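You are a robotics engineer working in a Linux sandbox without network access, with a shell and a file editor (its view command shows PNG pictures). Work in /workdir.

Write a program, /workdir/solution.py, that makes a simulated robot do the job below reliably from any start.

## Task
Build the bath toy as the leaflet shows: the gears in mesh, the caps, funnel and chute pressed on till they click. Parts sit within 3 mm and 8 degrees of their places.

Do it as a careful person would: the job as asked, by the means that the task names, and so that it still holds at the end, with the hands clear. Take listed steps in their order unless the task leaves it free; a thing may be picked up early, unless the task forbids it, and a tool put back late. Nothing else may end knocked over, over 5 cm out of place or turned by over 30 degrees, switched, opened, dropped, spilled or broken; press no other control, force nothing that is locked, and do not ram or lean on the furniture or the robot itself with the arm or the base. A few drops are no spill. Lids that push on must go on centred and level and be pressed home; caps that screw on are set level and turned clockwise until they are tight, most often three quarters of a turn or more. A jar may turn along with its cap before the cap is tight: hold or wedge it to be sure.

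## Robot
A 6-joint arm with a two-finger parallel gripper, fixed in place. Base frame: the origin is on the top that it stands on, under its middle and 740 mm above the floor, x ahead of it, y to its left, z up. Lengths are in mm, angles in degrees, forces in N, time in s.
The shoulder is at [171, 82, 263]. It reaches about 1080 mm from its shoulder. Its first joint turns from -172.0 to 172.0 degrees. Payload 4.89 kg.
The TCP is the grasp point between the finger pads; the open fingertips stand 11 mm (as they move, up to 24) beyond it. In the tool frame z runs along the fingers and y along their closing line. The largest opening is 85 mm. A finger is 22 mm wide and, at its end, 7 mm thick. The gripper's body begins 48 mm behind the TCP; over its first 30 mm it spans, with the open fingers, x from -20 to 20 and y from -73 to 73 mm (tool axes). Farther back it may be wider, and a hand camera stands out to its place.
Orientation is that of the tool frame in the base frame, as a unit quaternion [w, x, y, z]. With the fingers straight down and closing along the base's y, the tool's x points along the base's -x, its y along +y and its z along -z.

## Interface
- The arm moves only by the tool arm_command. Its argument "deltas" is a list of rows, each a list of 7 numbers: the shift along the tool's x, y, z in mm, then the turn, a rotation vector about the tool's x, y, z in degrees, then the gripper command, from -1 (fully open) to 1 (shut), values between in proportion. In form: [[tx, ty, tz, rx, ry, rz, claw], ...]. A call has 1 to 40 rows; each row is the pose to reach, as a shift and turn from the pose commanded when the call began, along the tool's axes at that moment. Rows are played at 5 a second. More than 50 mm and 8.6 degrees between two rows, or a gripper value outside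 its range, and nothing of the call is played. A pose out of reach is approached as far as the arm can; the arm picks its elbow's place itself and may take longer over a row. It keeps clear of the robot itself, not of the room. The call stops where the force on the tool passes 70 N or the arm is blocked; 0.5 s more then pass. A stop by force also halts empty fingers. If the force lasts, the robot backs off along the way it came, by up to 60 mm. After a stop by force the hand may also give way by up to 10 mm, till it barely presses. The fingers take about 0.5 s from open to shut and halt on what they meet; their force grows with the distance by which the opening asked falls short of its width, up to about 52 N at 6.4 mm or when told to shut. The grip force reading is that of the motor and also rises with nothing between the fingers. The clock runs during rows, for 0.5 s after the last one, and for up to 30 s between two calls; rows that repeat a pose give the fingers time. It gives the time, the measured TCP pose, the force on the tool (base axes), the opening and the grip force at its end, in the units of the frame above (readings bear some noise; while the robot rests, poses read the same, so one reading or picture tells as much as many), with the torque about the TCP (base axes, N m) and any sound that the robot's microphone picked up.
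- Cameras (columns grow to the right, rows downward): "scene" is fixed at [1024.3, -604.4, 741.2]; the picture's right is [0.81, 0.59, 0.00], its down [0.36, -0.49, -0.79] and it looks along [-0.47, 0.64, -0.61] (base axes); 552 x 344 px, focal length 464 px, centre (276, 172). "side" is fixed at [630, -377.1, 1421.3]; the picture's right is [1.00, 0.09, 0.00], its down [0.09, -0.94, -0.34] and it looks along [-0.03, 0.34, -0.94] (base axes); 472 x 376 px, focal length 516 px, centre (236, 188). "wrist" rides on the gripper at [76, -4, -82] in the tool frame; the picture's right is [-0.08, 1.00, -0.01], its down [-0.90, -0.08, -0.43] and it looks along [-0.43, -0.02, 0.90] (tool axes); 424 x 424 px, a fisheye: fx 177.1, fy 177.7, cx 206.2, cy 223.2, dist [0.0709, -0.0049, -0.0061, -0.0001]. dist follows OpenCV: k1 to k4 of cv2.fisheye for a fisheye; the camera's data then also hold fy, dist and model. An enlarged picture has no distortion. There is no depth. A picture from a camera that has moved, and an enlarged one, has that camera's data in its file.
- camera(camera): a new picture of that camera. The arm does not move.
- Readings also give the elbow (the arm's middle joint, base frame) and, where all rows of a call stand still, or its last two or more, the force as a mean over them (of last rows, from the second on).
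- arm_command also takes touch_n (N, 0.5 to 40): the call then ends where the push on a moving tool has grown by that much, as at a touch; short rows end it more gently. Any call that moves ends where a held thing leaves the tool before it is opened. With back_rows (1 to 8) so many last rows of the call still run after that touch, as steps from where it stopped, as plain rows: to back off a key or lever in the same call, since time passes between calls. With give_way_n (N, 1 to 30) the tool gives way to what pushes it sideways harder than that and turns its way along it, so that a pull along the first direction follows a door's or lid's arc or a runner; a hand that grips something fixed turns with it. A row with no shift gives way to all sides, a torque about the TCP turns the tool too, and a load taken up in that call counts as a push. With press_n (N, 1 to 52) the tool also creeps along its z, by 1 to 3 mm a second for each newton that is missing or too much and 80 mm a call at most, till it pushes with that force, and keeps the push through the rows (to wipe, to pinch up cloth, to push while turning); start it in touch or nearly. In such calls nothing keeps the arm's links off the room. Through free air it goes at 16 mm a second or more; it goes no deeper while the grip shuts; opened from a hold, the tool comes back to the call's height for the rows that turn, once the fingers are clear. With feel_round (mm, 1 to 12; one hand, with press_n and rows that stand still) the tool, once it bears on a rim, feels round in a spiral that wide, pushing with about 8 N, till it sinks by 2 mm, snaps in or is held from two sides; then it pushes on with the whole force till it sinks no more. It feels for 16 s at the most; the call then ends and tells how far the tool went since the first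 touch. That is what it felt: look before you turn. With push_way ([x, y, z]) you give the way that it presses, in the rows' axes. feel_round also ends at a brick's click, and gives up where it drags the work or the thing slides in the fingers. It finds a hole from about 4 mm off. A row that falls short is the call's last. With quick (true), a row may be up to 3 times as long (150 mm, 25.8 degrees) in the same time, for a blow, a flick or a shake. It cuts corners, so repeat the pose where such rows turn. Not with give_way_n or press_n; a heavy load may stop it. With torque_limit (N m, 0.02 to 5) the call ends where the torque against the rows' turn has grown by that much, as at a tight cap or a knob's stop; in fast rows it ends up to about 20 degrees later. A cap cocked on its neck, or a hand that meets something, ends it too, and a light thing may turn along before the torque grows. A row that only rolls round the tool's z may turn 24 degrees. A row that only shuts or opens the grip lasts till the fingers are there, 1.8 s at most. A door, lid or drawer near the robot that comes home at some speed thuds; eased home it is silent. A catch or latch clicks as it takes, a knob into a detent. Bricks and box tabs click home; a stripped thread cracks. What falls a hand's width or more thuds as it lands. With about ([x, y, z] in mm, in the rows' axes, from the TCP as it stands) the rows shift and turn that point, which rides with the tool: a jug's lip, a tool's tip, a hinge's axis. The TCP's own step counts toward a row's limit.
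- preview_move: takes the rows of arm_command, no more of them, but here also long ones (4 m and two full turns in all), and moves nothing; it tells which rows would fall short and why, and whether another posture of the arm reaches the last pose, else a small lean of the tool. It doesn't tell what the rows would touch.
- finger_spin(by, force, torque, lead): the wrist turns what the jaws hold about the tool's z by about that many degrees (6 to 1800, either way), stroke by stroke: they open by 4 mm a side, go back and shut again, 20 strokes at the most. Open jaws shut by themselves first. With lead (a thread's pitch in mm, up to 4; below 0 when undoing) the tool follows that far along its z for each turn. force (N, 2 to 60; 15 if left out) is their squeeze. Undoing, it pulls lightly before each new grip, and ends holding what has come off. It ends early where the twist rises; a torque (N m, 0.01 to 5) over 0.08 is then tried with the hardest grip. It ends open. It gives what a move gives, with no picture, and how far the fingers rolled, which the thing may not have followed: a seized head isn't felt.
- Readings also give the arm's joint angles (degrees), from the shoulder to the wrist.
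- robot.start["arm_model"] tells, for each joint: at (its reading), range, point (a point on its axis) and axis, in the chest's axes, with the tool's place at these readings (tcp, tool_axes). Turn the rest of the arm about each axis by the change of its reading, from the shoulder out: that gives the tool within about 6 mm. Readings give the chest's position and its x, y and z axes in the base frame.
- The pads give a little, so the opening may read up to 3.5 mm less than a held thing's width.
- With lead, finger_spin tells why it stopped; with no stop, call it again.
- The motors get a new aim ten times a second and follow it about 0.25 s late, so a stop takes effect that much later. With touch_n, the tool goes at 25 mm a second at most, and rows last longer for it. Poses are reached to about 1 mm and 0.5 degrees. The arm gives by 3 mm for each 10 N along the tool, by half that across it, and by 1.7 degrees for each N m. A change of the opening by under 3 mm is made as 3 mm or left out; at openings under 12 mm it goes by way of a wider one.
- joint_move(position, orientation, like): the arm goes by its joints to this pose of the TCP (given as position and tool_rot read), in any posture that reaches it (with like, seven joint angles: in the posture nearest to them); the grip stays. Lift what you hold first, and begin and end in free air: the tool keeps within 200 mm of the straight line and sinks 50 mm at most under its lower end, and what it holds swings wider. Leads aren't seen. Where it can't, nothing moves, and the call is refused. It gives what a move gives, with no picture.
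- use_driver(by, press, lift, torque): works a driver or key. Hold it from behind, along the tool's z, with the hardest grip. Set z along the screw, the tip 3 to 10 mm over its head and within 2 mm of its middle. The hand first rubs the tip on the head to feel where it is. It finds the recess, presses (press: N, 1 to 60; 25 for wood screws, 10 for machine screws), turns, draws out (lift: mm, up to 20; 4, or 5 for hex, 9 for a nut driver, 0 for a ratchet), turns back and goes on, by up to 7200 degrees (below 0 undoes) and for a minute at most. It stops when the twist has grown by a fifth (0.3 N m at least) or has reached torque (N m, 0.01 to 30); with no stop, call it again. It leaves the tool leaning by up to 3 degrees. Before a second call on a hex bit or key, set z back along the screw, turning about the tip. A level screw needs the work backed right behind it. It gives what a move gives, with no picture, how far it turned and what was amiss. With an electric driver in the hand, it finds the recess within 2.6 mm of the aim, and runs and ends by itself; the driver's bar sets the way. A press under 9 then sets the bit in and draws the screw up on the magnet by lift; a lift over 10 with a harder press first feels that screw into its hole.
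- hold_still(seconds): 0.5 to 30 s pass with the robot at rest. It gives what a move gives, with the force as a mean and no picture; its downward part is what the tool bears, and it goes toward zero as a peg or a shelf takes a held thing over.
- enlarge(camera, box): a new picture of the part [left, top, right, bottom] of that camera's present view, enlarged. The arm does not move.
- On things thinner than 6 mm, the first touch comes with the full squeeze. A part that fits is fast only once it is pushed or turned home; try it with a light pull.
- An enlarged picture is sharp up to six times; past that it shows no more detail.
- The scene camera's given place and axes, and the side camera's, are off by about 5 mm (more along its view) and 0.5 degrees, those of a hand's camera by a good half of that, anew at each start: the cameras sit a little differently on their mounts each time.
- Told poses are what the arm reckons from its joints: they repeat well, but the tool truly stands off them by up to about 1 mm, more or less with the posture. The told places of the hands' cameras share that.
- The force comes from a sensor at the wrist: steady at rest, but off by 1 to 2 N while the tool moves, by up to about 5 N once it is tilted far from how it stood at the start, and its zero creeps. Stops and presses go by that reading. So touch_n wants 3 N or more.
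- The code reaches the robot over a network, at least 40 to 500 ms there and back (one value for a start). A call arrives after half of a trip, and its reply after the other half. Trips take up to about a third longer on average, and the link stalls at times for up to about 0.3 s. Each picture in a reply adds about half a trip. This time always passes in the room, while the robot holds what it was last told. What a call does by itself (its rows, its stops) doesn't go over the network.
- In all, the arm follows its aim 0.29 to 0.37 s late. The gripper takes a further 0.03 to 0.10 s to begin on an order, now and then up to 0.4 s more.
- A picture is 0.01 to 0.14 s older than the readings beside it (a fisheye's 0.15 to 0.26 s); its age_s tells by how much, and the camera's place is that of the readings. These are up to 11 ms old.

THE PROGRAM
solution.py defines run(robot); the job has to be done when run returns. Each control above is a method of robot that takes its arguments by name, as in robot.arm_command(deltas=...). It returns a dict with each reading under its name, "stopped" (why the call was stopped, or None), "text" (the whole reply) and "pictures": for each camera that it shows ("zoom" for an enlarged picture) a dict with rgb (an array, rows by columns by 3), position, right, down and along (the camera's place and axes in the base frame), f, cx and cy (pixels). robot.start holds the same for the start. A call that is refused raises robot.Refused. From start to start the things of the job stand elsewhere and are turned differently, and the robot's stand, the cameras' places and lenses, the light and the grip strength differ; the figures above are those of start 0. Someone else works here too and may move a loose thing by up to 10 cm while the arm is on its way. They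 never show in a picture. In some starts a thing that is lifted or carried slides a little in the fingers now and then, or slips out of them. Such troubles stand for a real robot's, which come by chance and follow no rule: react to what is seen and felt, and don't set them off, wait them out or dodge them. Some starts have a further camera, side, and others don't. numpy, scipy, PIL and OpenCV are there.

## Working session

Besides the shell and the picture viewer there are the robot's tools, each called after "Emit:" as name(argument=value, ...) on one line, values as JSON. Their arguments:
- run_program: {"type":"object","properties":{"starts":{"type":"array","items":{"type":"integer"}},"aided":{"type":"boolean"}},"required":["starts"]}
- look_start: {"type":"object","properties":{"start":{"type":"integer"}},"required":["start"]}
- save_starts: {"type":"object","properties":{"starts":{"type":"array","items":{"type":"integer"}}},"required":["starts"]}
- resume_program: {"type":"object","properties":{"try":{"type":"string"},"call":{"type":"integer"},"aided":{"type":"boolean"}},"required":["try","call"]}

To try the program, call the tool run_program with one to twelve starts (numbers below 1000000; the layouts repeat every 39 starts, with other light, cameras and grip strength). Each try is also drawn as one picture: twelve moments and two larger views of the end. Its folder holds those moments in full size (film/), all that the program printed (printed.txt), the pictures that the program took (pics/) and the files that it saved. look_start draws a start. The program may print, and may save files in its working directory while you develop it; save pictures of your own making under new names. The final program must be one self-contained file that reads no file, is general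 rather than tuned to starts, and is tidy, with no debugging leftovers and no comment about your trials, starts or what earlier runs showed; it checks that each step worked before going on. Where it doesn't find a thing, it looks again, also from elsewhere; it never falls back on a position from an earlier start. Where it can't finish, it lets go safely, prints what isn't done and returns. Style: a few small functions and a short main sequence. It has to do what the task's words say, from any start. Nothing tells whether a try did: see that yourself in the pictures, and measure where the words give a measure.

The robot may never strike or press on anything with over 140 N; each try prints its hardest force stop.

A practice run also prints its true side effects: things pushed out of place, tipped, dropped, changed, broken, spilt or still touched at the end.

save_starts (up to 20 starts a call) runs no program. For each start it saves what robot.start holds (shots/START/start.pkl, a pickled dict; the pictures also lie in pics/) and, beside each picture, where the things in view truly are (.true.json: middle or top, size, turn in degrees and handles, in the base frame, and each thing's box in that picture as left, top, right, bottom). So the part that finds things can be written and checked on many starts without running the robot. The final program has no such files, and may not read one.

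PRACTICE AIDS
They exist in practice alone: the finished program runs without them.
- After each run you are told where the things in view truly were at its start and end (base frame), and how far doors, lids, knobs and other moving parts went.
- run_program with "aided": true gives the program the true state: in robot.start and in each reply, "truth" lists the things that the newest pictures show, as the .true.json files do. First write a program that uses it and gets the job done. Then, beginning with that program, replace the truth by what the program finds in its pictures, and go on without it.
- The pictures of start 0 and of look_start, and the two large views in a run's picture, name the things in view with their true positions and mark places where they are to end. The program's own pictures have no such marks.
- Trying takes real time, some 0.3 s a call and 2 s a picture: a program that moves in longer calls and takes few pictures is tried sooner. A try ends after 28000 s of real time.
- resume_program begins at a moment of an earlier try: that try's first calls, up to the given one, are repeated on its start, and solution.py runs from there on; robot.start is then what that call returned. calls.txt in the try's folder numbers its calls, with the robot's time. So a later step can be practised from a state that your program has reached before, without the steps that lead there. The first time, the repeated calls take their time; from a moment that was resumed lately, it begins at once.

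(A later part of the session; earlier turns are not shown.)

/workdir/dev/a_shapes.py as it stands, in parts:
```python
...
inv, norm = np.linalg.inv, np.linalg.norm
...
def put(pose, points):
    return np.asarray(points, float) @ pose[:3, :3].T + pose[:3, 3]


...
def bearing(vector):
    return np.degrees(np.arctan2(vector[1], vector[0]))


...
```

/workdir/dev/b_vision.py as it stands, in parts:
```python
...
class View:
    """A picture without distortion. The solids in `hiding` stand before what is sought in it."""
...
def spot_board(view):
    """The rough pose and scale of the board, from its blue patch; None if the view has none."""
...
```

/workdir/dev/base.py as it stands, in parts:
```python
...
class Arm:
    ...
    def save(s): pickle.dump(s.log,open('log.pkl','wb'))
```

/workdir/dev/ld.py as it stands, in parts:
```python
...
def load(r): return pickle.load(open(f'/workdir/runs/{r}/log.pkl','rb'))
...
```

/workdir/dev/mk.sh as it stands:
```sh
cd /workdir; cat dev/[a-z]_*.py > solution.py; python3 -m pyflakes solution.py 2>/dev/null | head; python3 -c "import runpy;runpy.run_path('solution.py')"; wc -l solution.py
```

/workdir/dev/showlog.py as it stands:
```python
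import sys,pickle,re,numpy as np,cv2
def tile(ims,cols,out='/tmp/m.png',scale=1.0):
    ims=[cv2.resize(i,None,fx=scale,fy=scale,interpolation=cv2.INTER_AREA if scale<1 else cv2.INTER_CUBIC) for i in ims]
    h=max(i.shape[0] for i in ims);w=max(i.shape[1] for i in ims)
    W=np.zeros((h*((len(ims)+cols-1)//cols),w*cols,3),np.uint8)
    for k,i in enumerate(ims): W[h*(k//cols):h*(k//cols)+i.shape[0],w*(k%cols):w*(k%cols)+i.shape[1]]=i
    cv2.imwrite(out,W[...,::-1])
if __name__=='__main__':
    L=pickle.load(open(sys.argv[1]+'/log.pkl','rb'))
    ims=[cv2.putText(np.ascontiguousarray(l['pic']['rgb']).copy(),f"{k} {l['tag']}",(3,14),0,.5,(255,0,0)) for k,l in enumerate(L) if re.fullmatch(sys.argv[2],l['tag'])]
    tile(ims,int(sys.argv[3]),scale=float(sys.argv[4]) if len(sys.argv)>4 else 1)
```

Emit:
run_program(starts=[88,89,90,93,94,95,96,98,99,100,101,108])

```text
start 88: the program ran to its end; ended at 624 s after 480 calls; force stops 0; side effects: none; picture: runs/033_start88/film.png
truly, at the start (base frame, mm): paddle wheel middle [758.0, -129.0, 7.0], turned -16.0 degrees; large gear middle [739.0, -258.0, 7.0], turned -52.0 degrees; small gear middle [326.0, -244.0, 7.0], turned -6.0 degrees; hub cap middle [549.0, -156.0, -1.0], turned 139.0 degrees; hub cap middle [305.0, -368.0, -1.0], turned -114.0 degrees; hub cap middle [108.0, -284.0, -1.0], turned 93.0 degrees; toy funnel middle [656.0, -430.0, 5.0], turned 104.0 degrees; water chute middle [487.0, -450.0, 4.0], turned -114.0 degrees
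truly, at the end (base frame, mm): paddle wheel middle [546.0, -290.0, 25.0], turned -45.0 degrees; large gear middle [499.0, -268.0, 25.0], turned -49.0 degrees; small gear middle [457.0, -305.0, 25.0], turned -7.0 degrees; hub cap middle [457.0, -306.0, 50.0], turned 131.0 degrees; hub cap middle [546.0, -289.0, 50.0], turned -92.0 degrees; hub cap middle [499.0, -268.0, 50.0], turned 125.0 degrees; toy funnel middle [560.0, -358.0, 23.0], turned 174.0 degrees; water chute middle [555.0, -224.0, 22.0], turned 174.0 degrees; leaflet middle [378.0, -604.0, 128.0], turned 170.0 degrees
Trying again: the cap has moved
The bath toy is built.

start 89: the program ran to its end; ended at 650 s after 431 calls; force stops 0; side effects: none; picture: runs/033_start89/film.png
truly, at the start (base frame, mm): paddle wheel middle [749.0, -491.0, 13.0], turned 146.0 degrees; large gear middle [364.0, -423.0, 13.0], turned 136.0 degrees; small gear middle [687.0, -344.0, 13.0], turned 152.0 degrees; hub cap middle [335.0, -186.0, 4.0], turned -153.0 degrees; hub cap middle [572.0, -699.0, 4.0], turned 61.0 degrees; hub cap middle [547.0, -548.0, 4.0], turned -21.0 degrees; toy funnel middle [416.0, -54.0, 11.0], turned -130.0 degrees; water chute middle [213.0, -101.0, 10.0], turned 153.0 degrees; leaflet middle [827.0, -232.0, 131.0], turned -63.0 degrees
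truly, at the end (base frame, mm): paddle wheel middle [478.0, -271.0, 32.0], turned 170.0 degrees; large gear middle [491.0, -326.0, 32.0], turned 144.0 degrees; small gear middle [551.0, -338.0, 32.0], turned 152.0 degrees; hub cap middle [551.0, -337.0, 60.0], turned -154.0 degrees; hub cap middle [478.0, -271.0, 60.0], turned 78.0 degrees; hub cap middle [491.0, -326.0, 60.0], turned -12.0 degrees; toy funnel middle [529.0, -213.0, 30.0], turned -59.0 degrees; water chute middle [415.0, -306.0, 29.0], turned -59.0 degrees; leaflet middle [827.0, -232.0, 131.0], turned -63.0 degrees
The bath toy is built.

start 90: the program ran to its end; ended at 608 s after 465 calls; force stops 0; side effects: none; picture: runs/033_start90/film.png
truly, at the start (base frame, mm): paddle wheel middle [283.0, -294.0, 11.0], turned 43.0 degrees; large gear middle [552.0, -433.0, 11.0], turned -24.0 degrees; small gear middle [684.0, -577.0, 11.0], turned 14.0 degrees; hub cap middle [402.0, -80.0, 2.0], turned -159.0 degrees; hub cap middle [703.0, -267.0, 2.0], turned -121.0 degrees; hub cap middle [715.0, -400.0, 2.0], turned 145.0 degrees; toy funnel middle [525.0, 25.0, 9.0], turned -93.0 degrees; water chute middle [383.0, 78.0, 8.0], turned 101.0 degrees
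truly, at the end (base frame, mm): paddle wheel middle [483.0, -267.0, 27.0], turned 70.0 degrees; large gear middle [495.0, -315.0, 27.0], turned -17.0 degrees; small gear middle [547.0, -326.0, 27.0], turned 37.0 degrees; hub cap middle [483.0, -267.0, 52.0], turned -179.0 degrees; hub cap middle [495.0, -315.0, 52.0], turned -135.0 degrees; hub cap middle [547.0, -325.0, 52.0], turned 145.0 degrees; toy funnel middle [527.0, -217.0, 26.0], turned -58.0 degrees; water chute middle [428.0, -298.0, 25.0], turned -59.0 degrees; leaflet middle [831.0, -207.0, 118.0], turned -54.0 degrees
Trying again: the cap has moved
The bath toy is built.

start 93: the program ran to its end; ended at 750 s after 520 calls; force stops 0; side effects: none; picture: runs/033_start93/film.png
truly, at the start (base frame, mm): paddle wheel middle [172.0, 372.0, 9.0], turned 121.0 degrees; large gear middle [82.0, 169.0, 9.0], turned 75.0 degrees; small gear middle [84.0, 942.0, 9.0], turned 63.0 degrees; hub cap middle [34.0, 327.0, 0.0], turned -45.0 degrees; hub cap middle [32.0, 745.0, 0.0], turned -121.0 degrees; hub cap middle [-87.0, 607.0, 0.0], turned -6.0 degrees; toy funnel middle [37.0, 851.0, 7.0], turned 31.0 degrees; water chute middle [-40.0, 485.0, 6.0], turned 107.0 degrees
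truly, at the end (base frame, mm): paddle wheel middle [80.0, 520.0, 27.0], turned 141.0 degrees; large gear middle [91.0, 571.0, 27.0], turned 74.0 degrees; small gear middle [46.0, 605.0, 27.0], turned 65.0 degrees; hub cap middle [46.0, 605.0, 53.0], turned -41.0 degrees; hub cap middle [80.0, 521.0, 53.0], turned -127.0 degrees; hub cap middle [91.0, 572.0, 53.0], turned -23.0 degrees; toy funnel middle [15.0, 493.0, 25.0], turned 96.0 degrees; water chute middle [147.0, 525.0, 24.0], turned 96.0 degrees; leaflet middle [-254.0, 482.0, 123.0], turned 90.0 degrees
Trying again: the small gear has moved
The bath toy is built.

start 94: the program ran to its end; ended at 660 s after 458 calls; force stops 0; side effects: none; picture: runs/033_start94/film.png
truly, at the start (base frame, mm): paddle wheel middle [851.0, 349.0, 14.0], turned -146.0 degrees; large gear middle [838.0, 178.0, 14.0], turned -114.0 degrees; small gear middle [347.0, 81.0, 14.0], turned 132.0 degrees; hub cap middle [739.0, 204.0, 5.0], turned 97.0 degrees; hub cap middle [353.0, -61.0, 5.0], turned 111.0 degrees; hub cap middle [297.0, -158.0, 5.0], turned 118.0 degrees; toy funnel middle [408.0, 30.0, 12.0], turned -81.0 degrees; water chute middle [457.0, 278.0, 11.0], turned -140.0 degrees; leaflet middle [686.0, -145.0, 128.0], turned -147.0 degrees
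truly, at the end (base frame, mm): paddle wheel middle [578.0, 160.0, 31.0], turned -147.0 degrees; large gear middle [529.0, 148.0, 31.0], turned -101.0 degrees; small gear middle [519.0, 95.0, 31.0], turned 121.0 degrees; hub cap middle [578.0, 160.0, 56.0], turned 97.0 degrees; hub cap middle [519.0, 95.0, 56.0], turned 130.0 degrees; hub cap middle [529.0, 148.0, 56.0], turned 157.0 degrees; toy funnel middle [629.0, 115.0, 29.0], turned -149.0 degrees; water chute middle [546.0, 216.0, 28.0], turned -149.0 degrees; leaflet middle [686.0, -145.0, 128.0], turned -147.0 degrees
The bath toy is built.

start 95: the program ran to its end; ended at 643 s after 506 calls; force stops 0; side effects: none; picture: runs/033_start95/film.png
truly, at the start (base frame, mm): paddle wheel middle [828.0, -307.0, 13.0], turned -165.0 degrees; large gear middle [307.0, 141.0, 13.0], turned -101.0 degrees; small gear middle [667.0, -340.0, 13.0], turned -2.0 degrees; hub cap middle [419.0, 66.0, 4.0], turned 159.0 degrees; hub cap middle [527.0, -412.0, 4.0], turned 176.0 degrees; hub cap middle [600.0, -418.0, 4.0], turned -131.0 degrees; toy funnel middle [520.0, 9.0, 11.0], turned 22.0 degrees; water chute middle [247.0, -207.0, 10.0], turned -74.0 degrees; leaflet middle [770.0, 14.0, 136.0], turned -51.0 degrees
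truly, at the end (base frame, mm): paddle wheel middle [531.0, -178.0, 30.0], turned 175.0 degrees; large gear middle [551.0, -226.0, 30.0], turned -137.0 degrees; small gear middle [607.0, -227.0, 30.0], turned 10.0 degrees; hub cap middle [551.0, -226.0, 56.0], turned 128.0 degrees; hub cap middle [531.0, -178.0, 56.0], turned -166.0 degrees; hub cap middle [607.0, -227.0, 56.0], turned -117.0 degrees; toy funnel middle [566.0, -118.0, 28.0], turned -49.0 degrees; water chute middle [479.0, -220.0, 27.0], turned -48.0 degrees; leaflet middle [770.0, 14.0, 136.0], turned -51.0 degrees
The bath toy is built.

start 96: the program ran to its end; ended at 697 s after 477 calls; force stops 0; side effects: none; picture: runs/033_start96/film.png
truly, at the start (base frame, mm): paddle wheel middle [888.0, -426.0, 8.0], turned 53.0 degrees; large gear middle [725.0, -218.0, 8.0], turned 92.0 degrees; small gear middle [408.0, -210.0, 8.0], turned 64.0 degrees; hub cap middle [827.0, -282.0, -1.0], turned -80.0 degrees; hub cap middle [590.0, -132.0, -1.0], turned -73.0 degrees; hub cap middle [459.0, -397.0, -1.0], turned 136.0 degrees; toy funnel middle [721.0, -356.0, 6.0], turned 68.0 degrees; water chute middle [378.0, -135.0, 5.0], turned -26.0 degrees; leaflet middle [452.0, -595.0, 118.0], turned 180.0 degrees
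truly, at the end (base frame, mm): paddle wheel middle [582.0, -246.0, 24.0], turned 43.0 degrees; large gear middle [536.0, -230.0, 24.0], turned 90.0 degrees; small gear middle [500.0, -268.0, 24.0], turned 60.0 degrees; hub cap middle [500.0, -268.0, 48.0], turned -97.0 degrees; hub cap middle [582.0, -246.0, 48.0], turned -84.0 degrees; hub cap middle [536.0, -229.0, 48.0], turned 154.0 degrees; toy funnel middle [601.0, -309.0, 23.0], turned 179.0 degrees; water chute middle [586.0, -183.0, 22.0], turned 179.0 degrees; leaflet middle [452.0, -595.0, 118.0], turned 180.0 degrees
The bath toy is built.

start 98: the program ran to its end; ended at 720 s after 512 calls; force stops 0; side effects: none; picture: runs/033_start98/film.png
truly, at the start (base frame, mm): paddle wheel middle [499.0, -416.0, 14.0], turned -53.0 degrees; large gear middle [201.0, -320.0, 14.0], turned 122.0 degrees; small gear middle [94.0, -286.0, 14.0], turned -5.0 degrees; hub cap middle [433.0, -494.0, 5.0], turned -161.0 degrees; hub cap middle [102.0, -395.0, 5.0], turned 19.0 degrees; hub cap middle [-37.0, -312.0, 5.0], turned -132.0 degrees; toy funnel middle [552.0, -601.0, 12.0], turned 136.0 degrees; water chute middle [422.0, -728.0, 11.0], turned -135.0 degrees
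truly, at the end (base frame, mm): paddle wheel middle [341.0, -448.0, 33.0], turned -88.0 degrees; large gear middle [306.0, -407.0, 33.0], turned 124.0 degrees; small gear middle [250.0, -422.0, 33.0], turned 0.0 degrees; hub cap middle [251.0, -422.0, 59.0], turned -172.0 degrees; hub cap middle [307.0, -407.0, 59.0], turned 43.0 degrees; hub cap middle [341.0, -448.0, 59.0], turned -63.0 degrees; toy funnel middle [323.0, -519.0, 31.0], turned 149.0 degrees; water chute middle [380.0, -391.0, 30.0], turned 148.0 degrees; leaflet middle [163.0, -656.0, 121.0], turned 142.0 degrees
Trying again: the cap has moved
The bath toy is built.

start 99: the program ran to its end; ended at 759 s after 470 calls; force stops 0; side effects: none; picture: runs/033_start99/film.png
truly, at the start (base frame, mm): paddle wheel middle [798.0, -270.0, 7.0], turned -161.0 degrees; large gear middle [426.0, -311.0, 7.0], turned 51.0 degrees; small gear middle [457.0, -180.0, 7.0], turned 104.0 degrees; hub cap middle [912.0, -256.0, -2.0], turned 135.0 degrees; hub cap middle [260.0, -312.0, -2.0], turned -119.0 degrees; hub cap middle [550.0, -327.0, -2.0], turned -79.0 degrees; toy funnel middle [527.0, -22.0, 5.0], turned 124.0 degrees; water chute middle [931.0, -55.0, 4.0], turned 162.0 degrees
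truly, at the end (base frame, mm): paddle wheel middle [641.0, -173.0, 24.0], turned -170.0 degrees; large gear middle [591.0, -166.0, 24.0], turned 79.0 degrees; small gear middle [562.0, -213.0, 24.0], turned 100.0 degrees; hub cap middle [640.0, -173.0, 49.0], turned 136.0 degrees; hub cap middle [590.0, -166.0, 49.0], turned 8.0 degrees; hub cap middle [561.0, -212.0, 49.0], turned -68.0 degrees; toy funnel middle [672.0, -233.0, 22.0], turned -170.0 degrees; water chute middle [631.0, -109.0, 21.0], turned -170.0 degrees; leaflet middle [583.0, -488.0, 125.0], turned -168.0 degrees
Trying again: stopped in row 5: the held thing left the tool; the commanded pose is now the measured one
The bath toy is built.

start 100: the program ran to its end; ended at 698 s after 493 calls; force stops 0; side effects: none; picture: runs/033_start100/film.png
truly, at the start (base frame, mm): paddle wheel middle [823.0, -366.0, 8.0], turned -14.0 degrees; large gear middle [281.0, -286.0, 8.0], turned 170.0 degrees; small gear middle [788.0, -268.0, 8.0], turned -79.0 degrees; hub cap middle [608.0, -253.0, 0.0], turned -65.0 degrees; hub cap middle [115.0, -279.0, 0.0], turned -9.0 degrees; hub cap middle [98.0, -315.0, 0.0], turned -46.0 degrees; toy funnel middle [660.0, -148.0, 6.0], turned 9.0 degrees; water chute middle [517.0, -119.0, 5.0], turned -119.0 degrees; leaflet middle [386.0, -542.0, 121.0], turned -177.0 degrees
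truly, at the end (base frame, mm): paddle wheel middle [523.0, -258.0, 26.0], turned 0.0 degrees; large gear middle [474.0, -243.0, 26.0], turned -174.0 degrees; small gear middle [437.0, -285.0, 26.0], turned -93.0 degrees; hub cap middle [522.0, -258.0, 51.0], turned -66.0 degrees; hub cap middle [437.0, -285.0, 51.0], turned 51.0 degrees; hub cap middle [473.0, -243.0, 51.0], turned -13.0 degrees; toy funnel middle [545.0, -324.0, 24.0], turned -180.0 degrees; water chute middle [523.0, -193.0, 23.0], turned -179.0 degrees; leaflet middle [386.0, -542.0, 121.0], turned -177.0 degrees
The bath toy is built.

start 101: the program ran to its end; ended at 768 s after 485 calls; force stops 0; side effects: none; picture: runs/033_start101/film.png
truly, at the start (base frame, mm): paddle wheel middle [517.0, -203.0, 8.0], turned 18.0 degrees; large gear middle [708.0, -381.0, 8.0], turned 13.0 degrees; small gear middle [349.0, -383.0, 8.0], turned -27.0 degrees; hub cap middle [671.0, -479.0, -1.0], turned -103.0 degrees; hub cap middle [513.0, -550.0, -1.0], turned -175.0 degrees; hub cap middle [441.0, -567.0, -1.0], turned 125.0 degrees; toy funnel middle [826.0, -333.0, 6.0], turned 68.0 degrees; water chute middle [755.0, -657.0, 5.0], turned -125.0 degrees
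truly, at the end (base frame, mm): paddle wheel middle [537.0, -409.0, 26.0], turned -12.0 degrees; large gear middle [490.0, -382.0, 26.0], turned 13.0 degrees; small gear middle [443.0, -416.0, 26.0], turned -14.0 degrees; hub cap middle [443.0, -416.0, 53.0], turned -111.0 degrees; hub cap middle [536.0, -409.0, 53.0], turned -163.0 degrees; hub cap middle [490.0, -382.0, 53.0], turned 143.0 degrees; toy funnel middle [544.0, -481.0, 24.0], turned 168.0 degrees; water chute middle [553.0, -342.0, 23.0], turned 168.0 degrees; leaflet middle [428.0, -720.0, 114.0], turned 157.0 degrees
Trying again: the chute has moved
The bath toy is built.

start 108: the program ran to its end; ended at 606 s after 428 calls; force stops 0; side effects: none; picture: runs/033_start108/film.png
truly, at the start (base frame, mm): paddle wheel middle [360.0, -390.0, 11.0], turned -153.0 degrees; large gear middle [956.0, -129.0, 11.0], turned 5.0 degrees; small gear middle [762.0, -281.0, 11.0], turned -73.0 degrees; hub cap middle [502.0, 17.0, 2.0], turned -75.0 degrees; hub cap middle [743.0, -187.0, 2.0], turned -75.0 degrees; hub cap middle [698.0, -48.0, 2.0], turned -65.0 degrees; toy funnel middle [533.0, -322.0, 9.0], turned -166.0 degrees; water chute middle [375.0, -180.0, 8.0], turned -104.0 degrees
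truly, at the end (base frame, mm): paddle wheel middle [525.0, -185.0, 29.0], turned -132.0 degrees; large gear middle [575.0, -199.0, 29.0], turned 4.0 degrees; small gear middle [612.0, -155.0, 29.0], turned -58.0 degrees; hub cap middle [575.0, -199.0, 55.0], turned -97.0 degrees; hub cap middle [612.0, -155.0, 55.0], turned -77.0 degrees; hub cap middle [524.0, -185.0, 55.0], turned -80.0 degrees; toy funnel middle [499.0, -118.0, 27.0], turned 3.0 degrees; water chute middle [525.0, -254.0, 26.0], turned 3.0 degrees; leaflet middle [619.0, 157.0, 118.0], turned -6.0 degrees
The bath toy is built.
```

View /workdir/runs/033_start99/film.png

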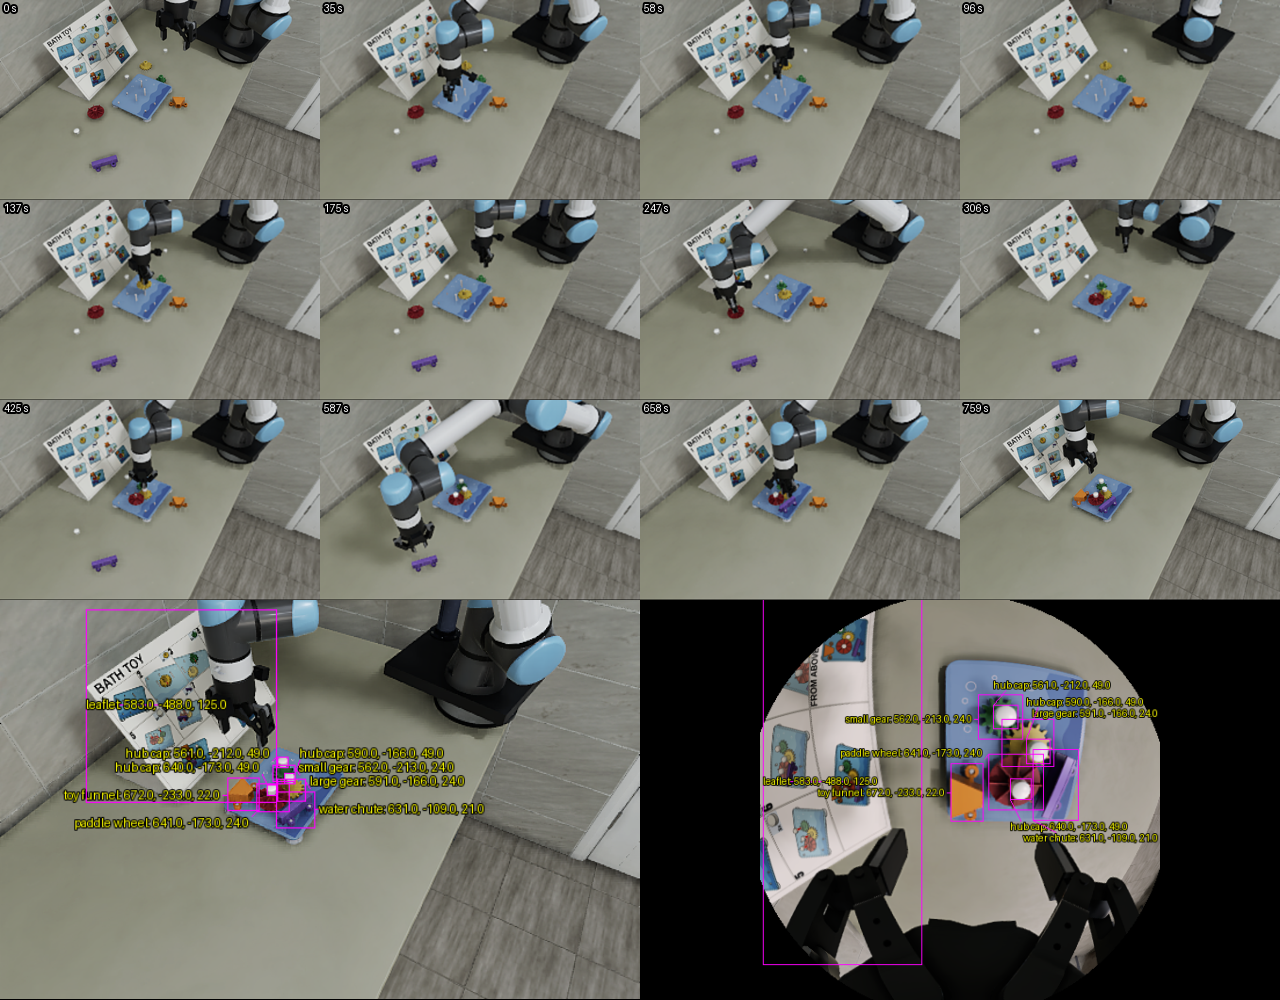

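Emit:
look_start(start=66)

```text
t: 0.0
position: [353.5, 120.8, 370.5]
tool_rot: [0.0, 0.0, 1.0, 0.0]
wrist_force: [0.0, 0.0, 0.0]
wrist_torque: [0.0, 0.0, 0.0]
finger_gap: 85.3
grasp_force: 0.0
joint angles: [-2.8, -28.7, 0.0, 122.1, 93.4, 90.0, -2.8]
elbow: [-144.1, 17.9, 636.0]
chest position: [0.2, 1.0, 263.1]
chest axes: [[1.0, 0.0009, 0.0], [-0.0009, 1.0, 0.0], [0.0, 0.0, 1.0]]
pictures: runs/034_start66/pics/000_scene.png, runs/034_start66/pics/000_wrist.png, runs/034_start66/pics/000_side.png
```

```bash
cd /workdir && cp solution.py dev/solution_033.py && cat dev/ld.py && ls runs | grep -E 'start(27|66)$'
```

```text
import sys,pickle,time,glob;sys.path.insert(0,'/workdir/dev')
from showlog import tile
exec(''.join(open(f).read() for f in sorted(glob.glob('/workdir/dev/[a-y]_*.py'))))
np.set_printoptions(suppress=True,precision=2,linewidth=200)
def load(r): return pickle.load(open(f'/workdir/runs/{r}/log.pkl','rb'))
def shots(D):
    last=D['start']
    for k,c in enumerate(D['log']):
        r=c['r']
        if not r: continue
        if 'position' in r: last=r
        if 'zoom' in r['pictures']:
            a=Arm.__new__(Arm);a.reading=last
            hand=[s+2*np.sign(s-s.mean(0)) for s in hand_shape(a.gap)]
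            v=View(r['pictures']['zoom'],D.get('mount',np.eye(4)),D.get('white',(1,1,1)),placed(a.pose,hand));v.rgb=np.ascontiguousarray(r['pictures']['zoom']['rgb']);v.tag=c['tag'];v.k=k+1;v.tool=a.pose;v.stack=c['stack'];v.gap=a.gap
            yield v
def draw(v,*shapes,text=''):
    im=v.rgb.copy()
    cv2.drawContours(im,cv2.findContours((~v.free).astype(np.uint8),1,1)[0],-1,(255,0,255))
    for sh in shapes:
        for u in v.project(outline(v,sh)[0]): cv2.circle(im,tuple(np.round(u).astype(int).tolist()),0,(255,255,255))
    return cv2.putText(im,text or str(v.k),(3,14),0,.5,(255,0,0))
SH={'paddle wheel':(WHEEL,np.eye(4)),'large gear':(LARGE_GEAR,np.eye(4)),'small gear':(SMALL_GEAR,np.eye(4)),'hub cap':(CAP,np.eye(4)),'toy funnel':(FUNNEL,frame(0,-5.8)),'water chute':(CHUTE,frame(-4.7,-12,0,-14))}
def true_part(t,sc):
    o=SH[t['name']][1].copy();o[:3,3]*=sc
    return SH[t['name']][0].sized(sc).at(frame(*t['centre'][:2],t['foot_top_z'][0],t['yaw'])@o)
OLD=['008_start0','008_start1','008_start18','008_start21','008_start24','009_start32','009_start19','009_start35','007_start28']
class _R:
    def preview_move(s,**k): return {}
def things(D,k):
    out={}
    for c in D['log'][:k]:
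        t=c['r'] and c['r'].get('truth')
        if t: out=t['things'] if isinstance(t,dict) else t
    return out
def state(D,k,nbuilt):
    r=_R();r.start=D['start'];arm=Arm(r);arm.jaws=lambda g:0;arm.mount=D['mount'];arm.white=D['white']
    arm.reading=[c['r'] for c in D['log'][:k] if c['r'] and 'joint angles' in c['r']][-1]
    b=Bench(D['board'],D['scale']);b.leaflet=D['leaflet']
    for st in STEPS[:nbuilt]:
        kind,*place,yaw=st;b.built[st]=kind.sized(b.scale).at(b.board@frame(*np.multiply(place,b.scale),yaw))
    return arm,b
def partof(D,kind,k):
    sol=dict(D['drawn'])[k]
    sh=np.concatenate(kind.sized(D['scale']).shape);A=np.linalg.lstsq(np.c_[sh,np.ones(len(sh))],np.concatenate(sol),rcond=None)[0].T
    return kind.sized(D['scale']).at(np.r_[A,[[0,0,0,1]]])
013_start27
015_start27
016_start27
017_start27
027_start27
034_start66
```

```bash
cd /workdir && python3 - <<'E'
from PIL import Image
ims=[Image.open(f'runs/034_start66/pics/000_{n}.png').convert('RGB') for n in ('scene','side','wrist')]
ims=[i.resize((int(i.width*500/i.height),500)) for i in ims]
W=sum(i.width for i in ims);o=Image.new('RGB',(W,500));x=0
for i in ims:o.paste(i,(x,0));x+=i.width
o.save('/tmp/m.png')
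E
ls runs/027_start27 runs/017_start27 runs/016_start27; cat runs/027_start27/printed.txt | tail; python3 - <<'E'
import pickle,numpy as np
D=pickle.load(open('/workdir/runs/027_start27/log.pkl','rb'))
print(D['start']['arm_model']);print(D['board'])
t=D['start']['truth'];t=t['things'] if isinstance(t,dict) else t
for x in t: print(x['name'],x['centre'],np.round((np.linalg.inv(D['board'])@[*x['centre'],1])[:3]))
print((np.linalg.inv(D['board'])@[0,0,0,1]))
E
```

```text
runs/016_start27:
calls.txt
film
film.png
pics
printed.txt
solution.py

runs/017_start27:
calls.txt
film
film.png
pics
printed.txt
solution.py

runs/027_start27:
calls.txt
film
film.png
log.pkl
pics
printed.txt
solution.py
trace.txt
Not done: large gear, small gear, paddle wheel, cap, cap, cap, chute, funnel (there is no clear way to a place to look from). cpu 3
{'at': [-2.72, -28.74, 0.0, 122.07, 93.34, 90.05, -2.76], 'range': [[-170.0, 170.0], [-95.0, 112.0], [0.0, 0.0], [2.0, 164.0], [-66.0, 273.0], [-170.0, 170.0], [-175.0, 175.0]], 'point': [[60.0, 0.0, 0.0], [66.6, 137.8, 0.0], [66.6, 137.8, 0.0], [-143.8, 16.7, 372.7], [247.1, -1.9, 349.9], [253.2, 125.0, 349.9], [353.0, 120.1, 249.9]], 'axis': [[0.0, 0.0, 1.0], [0.0475, 0.9989, 0.0], [0.0, 0.0, 0.0], [0.0475, 0.9989, 0.0], [-0.0475, -0.9989, 0.0], [-0.9989, 0.0475, -0.0001], [0.0, -0.0008, -1.0]], 'slides': [False, False, False, False, False, False, False], 'tcp': [353.1, 120.0, 107.9], 'tool_axes': [[-1.0, -0.0007, 0.0], [-0.0007, 1.0, -0.0008], [0.0, -0.0008, -1.0]]}Traceback (most recent call last):
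  File "<stdin>", line 3, in <module>
KeyError: 'board'
```

View /tmp/m.png

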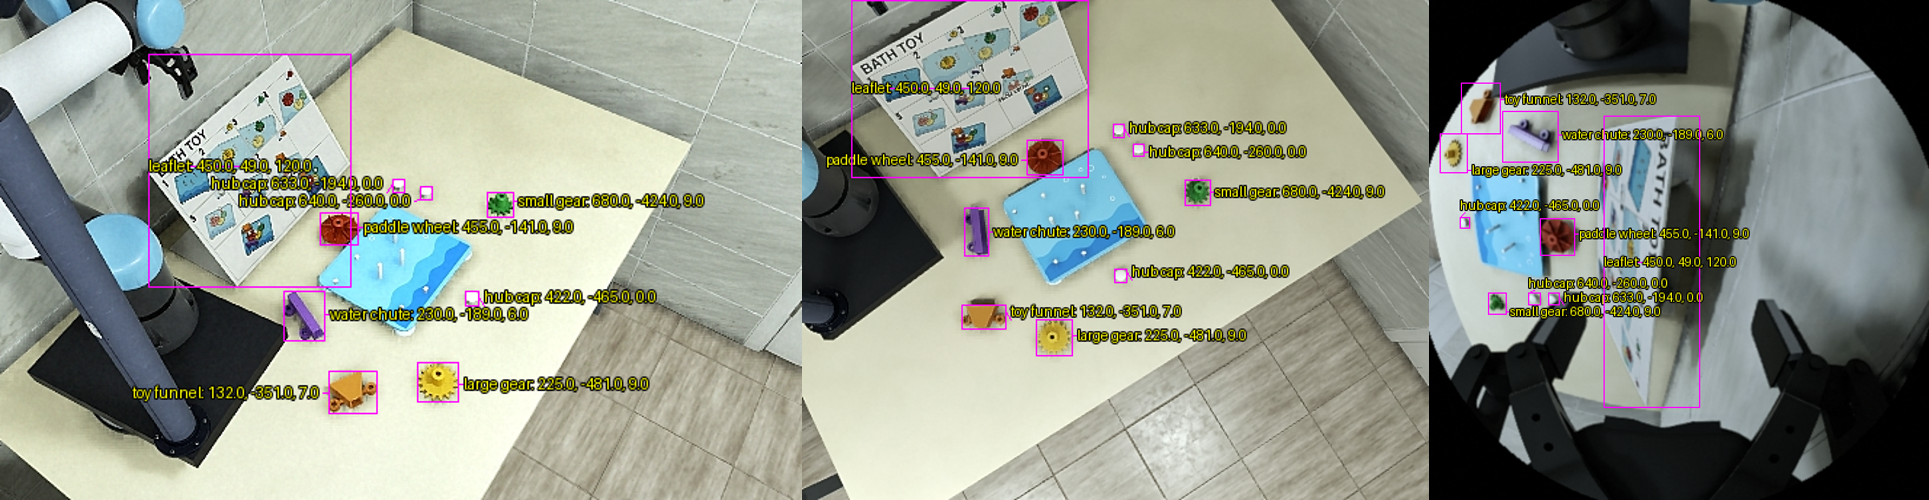

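```bash
cd /workdir && for r in 013 015 016 017; do echo == $r; tail -c 2500 runs/${r}_start27/printed.txt; done; cat runs/017_start27/solution.py | tail -50
```

```text
== 013
Not done: large gear, small gear, paddle wheel, cap, cap, cap, chute, funnel (stopped in row 4: the arm was blocked (upper arm on something outside);  cpu 1
== 015
: [0.07, 0.19, -0.16]
finger_gap: 85.1
grasp_force: 0.1
joint angles: [-2.2, -19.5, 0.0, 104.3, 24.8, 92.1, -1.1]
elbow: [-82.2, 13.1, 664.0]
joints allow a turn about the tool's z of: [170.0, -170.0]
chest position: [-0.0, -0.0, 263.1]
chest axes: [[1.0, 0.0, 0.0], [0.0, 1.0, 0.0], [0.0, 0.0, 1.0]]
: [-0.17, 0.18, -0.25]
finger_gap: 85.1
grasp_force: 0.0
joint angles: [-2.6, -11.4, 0.0, 96.6, -9.8, 92.7, -0.1]
elbow: [-24.0, 10.9, 680.0]
joints allow a turn about the tool's z of: [170.0, -170.0]
chest position: [-0.0, -0.0, 263.1]
chest axes: [[1.0, 0.0, 0.0], [0.0, 1.0, 0.0], [0.0, 0.0, 1.0]]
== 016
True [-3.3, -13.8] [457.0, 110.8, 420.4] []
False [-4.2, -3.0] [538.4, 99.6, 422.8] ['the upper arm leant on something, up to 54 N']
False [-4.2, -2.8] [540.5, 99.4, 424.8] ['the upper arm leant on something, up to 63 N']
== 017
True [-2.6, -28.5] [-142.0, 16.1, 636.1] [0.0, 1.0, 0.0] []
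False [-3.6, -66.0] [-327.2, 31.0, 435.9] [0.0, 1.0, 0.0] []
True [-3.9, -70.0] [-338.0, 34.1, 409.0] [0.0, 1.0, 0.0] []
True [-5.4, -70.1] [-337.1, 45.0, 407.9] [0.0, 1.0, 0.0] []
True [-5.8, -70.1] [-337.1, 47.9, 407.9] [0.0, 1.0, 0.0] []
True [-6.2, -70.0] [-336.0, 50.1, 409.0] [0.0, 1.0, 0.0] []
True [-6.7, -70.1] [-335.9, 53.0, 407.8] [0.0, 1.0, 0.0] []
True [-6.9, -70.0] [-335.9, 55.0, 409.1] [0.0, 1.0, 0.0] []
True [-6.5, -69.7] [-335.1, 52.0, 410.9] [0.0, 1.0, 0.0] []
False [-6.7, -69.7] [-334.8, 54.0, 409.9] [0.0002, 1.0, 0.0] ['the upper arm leant on something, up to 66 N']
        return True

    def line(self, goal, step=25, **options):
        """Goes straight to the goal, `step` mm a row."""
        here = self.pose
        way = inv(here) @ goal
        count = int(max(norm(way[:3, 3]) / step, norm(turn_of(way)) / 6)) + 1
        return self.play([here @ share(way, (k + 1) / count) for k in range(count)], **options)

    def rise(self, height, step=15):
        return self.line(frame(z=height) @ self.pose, step)

    def settle(self, goal, point=(0, 0, 20), within=0.8):
        """Corrects the pose till that point of the tool is where the goal puts it."""
        for gain in (1, 0.7, 0.5, 0.5):
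            miss = put(goal, point) - put(self.pose, point)
            askew = norm(turn_of(inv(self.pose) @ goal)) > 0.7
            if norm(miss * [1, 1, 0.5]) < within and not askew:
                return
            self.line(goal if askew else frame(*gain * miss) @ self.pose, 10)

    def jaws(self, gap):
        self.claw = float(np.clip(1 - gap / 42.5, -1, 1))
        self.play([self.pose] * 3)

    def zoom(self, point, radius, hiding=()):
        """A view from the hand camera of the ball round that point."""
        lens, local = self.lens, put(inv(self.pose @ self.camera), point)
        sides = np.arctan2(local[:2], local[2])[:, None] + np.arctan(radius / norm(local)) * np.linspace(-1, 1, 5)
        window = np.stack(np.meshgrid(*np.tan(np.clip(sides, -0.85, 0.85))), -1)
        slope = norm(window, axis=2, keepdims=True) + 1e-9
        bent = np.arctan(slope) * (1 + lens["dist"][0] * np.arctan(slope) ** 2)
        pixels = window / slope * bent * lens["f"] + [lens["cx"], lens["cy"]]
        part = [pixels[:, 0, 0].max(), pixels[0, :, 1].max(), pixels[:, -1, 0].min(), pixels[-1, :, 1].min()]
        self.robot.hold_still(seconds=0.5)
        reply = self.robot.enlarge(camera="wrist", box=[round(v) for v in part])
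        hand = [solid + 2 * np.sign(solid - solid.mean(0)) for solid in hand_shape(self.gap)]
        return View(reply["pictures"]["zoom"], self.mount, self.white, placed(self.pose, hand) + list(hiding))

def run(robot):
    arm=Arm(robot)
    def go(b,n):
        a=np.array(arm.reading['joint angles'])
        ok=arm.play([arm.chain(q)[2] for q in np.linspace(a,b,n+1)[1:]])
        print(ok,arm.reading['joint angles'][:2],arm.reading['elbow'],arm.reading['chest axes'][1],[k for k in arm.reading if 'leant' in k])
        return ok
    go([-2.7,-28.7,0,100,71.3,90,-2.8],10)
    go([-2.7,-70,0,105,35,90,-2.8],18)
    for j in (-4,-5,-5.6,-6.1,-6.5,-6.9,-7.3,-7.7):
        if not go([j,-70,0,105,35,90,j],4): break
```

View /workdir/runs/017_start27/film.png

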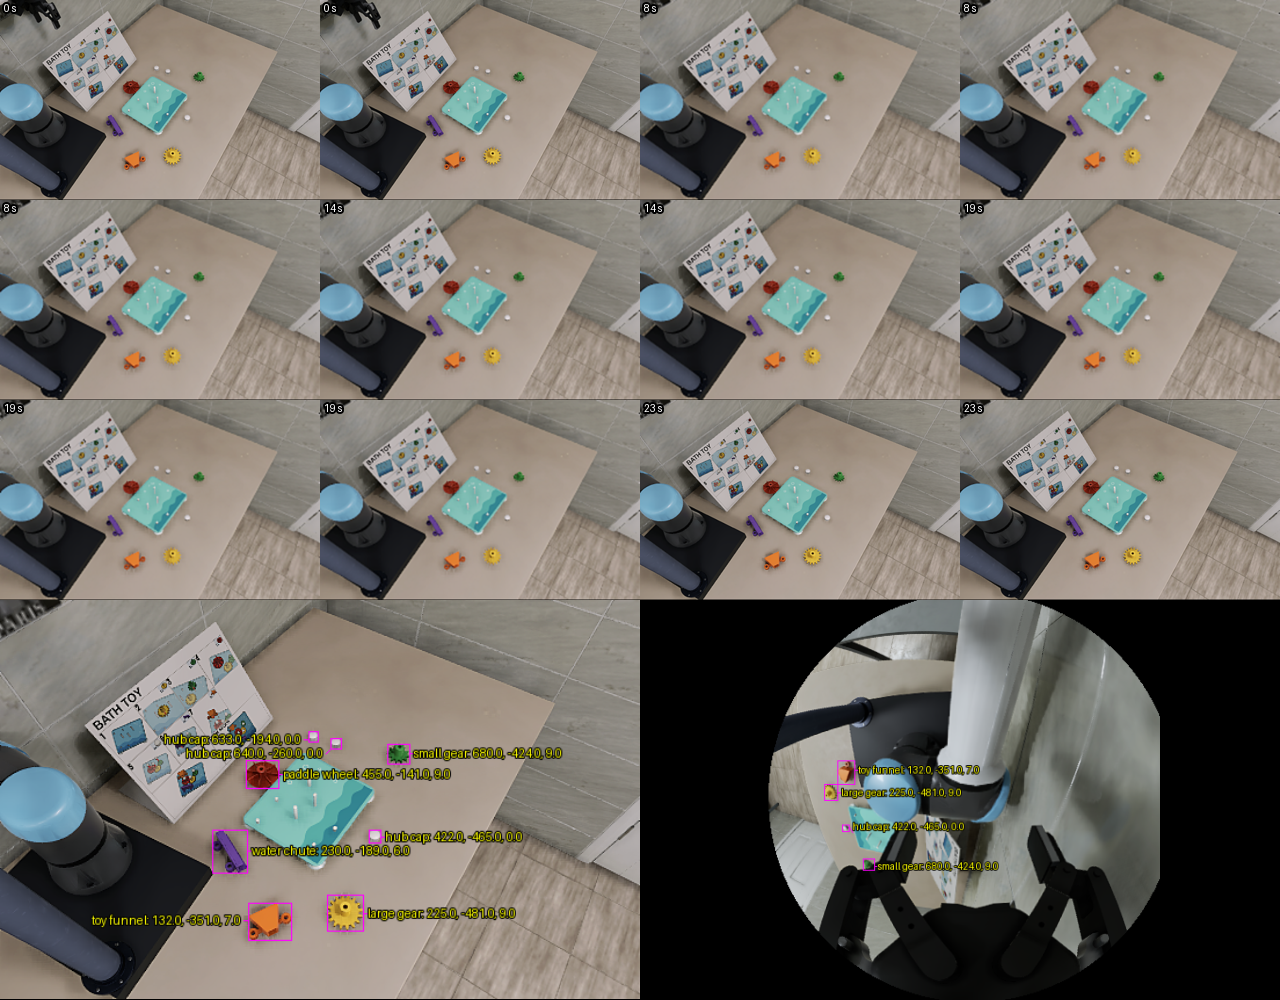

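```bash
cd /workdir && python3 - <<'E'
exec(open('dev/ld.py').read())
D=load('027_start27')
for n,p in D['start']['pictures'].items():
    if n!='wrist':
        s=spot_board(View(p))
        if s: print(n,s[0][:3,3],bearing(s[0][:,0]),s[1],'axis in board frame',put(inv(s[0]),[60,0,0]))
import os
for r in sorted(glob.glob('runs/0[23]*_start*/log.pkl')):
    st=int(r.split('start')[1].split('/')[0])
    if r[5:8] in('027','028','032'):
        D=pickle.load(open(r,'rb'))
        if 'board' in D: print(st,put(inv(D['board']),[60,0,0]).round(),round(bearing(D['board'][:,0]),1),D['start']['joint angles'][:2],D['start']['chest position'])
E
```

```text
scene [ 420.82 -294.58   -5.  ] -7.20469257215514 1.0730410400239707 axis in board frame [-394.91  247.      5.  ]
side [ 420.47 -295.71   -5.  ] -7.332063669053673 1.0778475269599128 axis in board frame [-395.26  247.29    5.  ]
19 [ 527. -222.    1.] -96.2 [19.1, 6.0] [-0.0, 0.0, 263.1]
24 [554. 198.   5.] 92.8 [-113.4, 11.3] [0.1, -0.1, 263.1]
25 [ 494. -143.    8.] -179.3 [-15.2, -8.9] [-1.1, 0.0, 262.9]
26 [-513. -238.    2.] -32.8 [-1.7, 0.7] [0.1, 0.2, 262.9]
28 [ 420. -255.    3.] -179.9 [-45.5, 2.1] [0.1, 0.1, 263.1]
29 [ 488. -232.    7.] 148.2 [-83.2, -4.7] [0.2, 0.0, 263.1]
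31 [ 440. -182.    5.] 174.0 [-2.7, 2.9] [-1.1, 0.2, 263.1]
10 [ 468. -232.    9.] 174.0 [-91.5, 23.7] [-0.0, 0.2, 263.1]
11 [-498. -215.    5.] -59.1 [-65.4, 10.1] [-0.1, -0.0, 263.1]
12 [-493. -217.    6.] -58.6 [-44.4, 4.2] [0.2, 0.0, 263.1]
15 [-563.   76.    8.] 95.6 [75.2, -6.4] [-0.1, 0.2, 263.1]
2 [ 485. -289.    8.] 165.4 [-22.0, 3.4] [-1.3, 0.4, 263.3]
22 [ 413. -260.    7.] -179.1 [-45.8, 4.5] [-0.0, 0.0, 263.0]
23 [ 505. -294.    9.] 167.9 [-62.7, -2.5] [0.2, -0.0, 263.0]
32 [482. 215.   4.] 97.0 [-85.5, 12.3] [-1.0, -0.1, 262.9]
33 [-553. -221.    3.] -82.6 [-54.3, 11.4] [-0.1, 0.0, 262.8]
36 [ 401. -271.    0.] 171.5 [-52.7, 6.2] [-0.1, 0.2, 263.0]
37 [ 486. -283.    8.] 149.0 [-84.5, -3.1] [0.0, -0.0, 262.8]
38 [ 507. -208.   10.] 169.8 [-75.3, 16.1] [-1.0, 0.2, 263.0]
39 [-491. -233.    1.] -12.6 [-7.8, -9.5] [0.1, -0.2, 262.9]
40 [ 477. -225.   11.] -169.9 [-49.4, -6.2] [-0.1, 0.4, 263.1]
41 [ 486. -288.    8.] 165.4 [-38.9, -0.2] [-1.4, 0.4, 262.9]
42 [-487.  121.    8.] -3.0 [-6.4, -6.8] [0.1, -0.0, 263.0]
43 [ 506. -213.    8.] 168.5 [-73.8, 9.4] [-1.2, 0.1, 263.0]
44 [ 490. -237.    8.] -170.9 [2.9, -13.2] [-1.6, -0.1, 263.2]
45 [ 473. -213.    4.] 167.8 [-16.7, -4.4] [-1.8, 0.5, 263.2]
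46 [ 457. -252.    3.] 165.8 [-13.6, 7.5] [-2.5, 0.7, 263.0]
47 [ 436. -220.    3.] 168.0 [-74.1, 6.4] [0.0, -0.1, 263.0]
48 [ 418. -288.    3.] 169.8 [-36.3, 9.2] [-0.2, -0.0, 263.1]
52 [ 491. -199.    4.] -165.2 [-35.9, -6.6] [0.1, 0.0, 263.2]
53 [ 495. -216.    6.] -169.2 [10.3, -5.8] [-1.6, -0.0, 263.1]
```

```bash
cd /workdir && sh dev/mk.sh
```

```text
1420 solution.py
```

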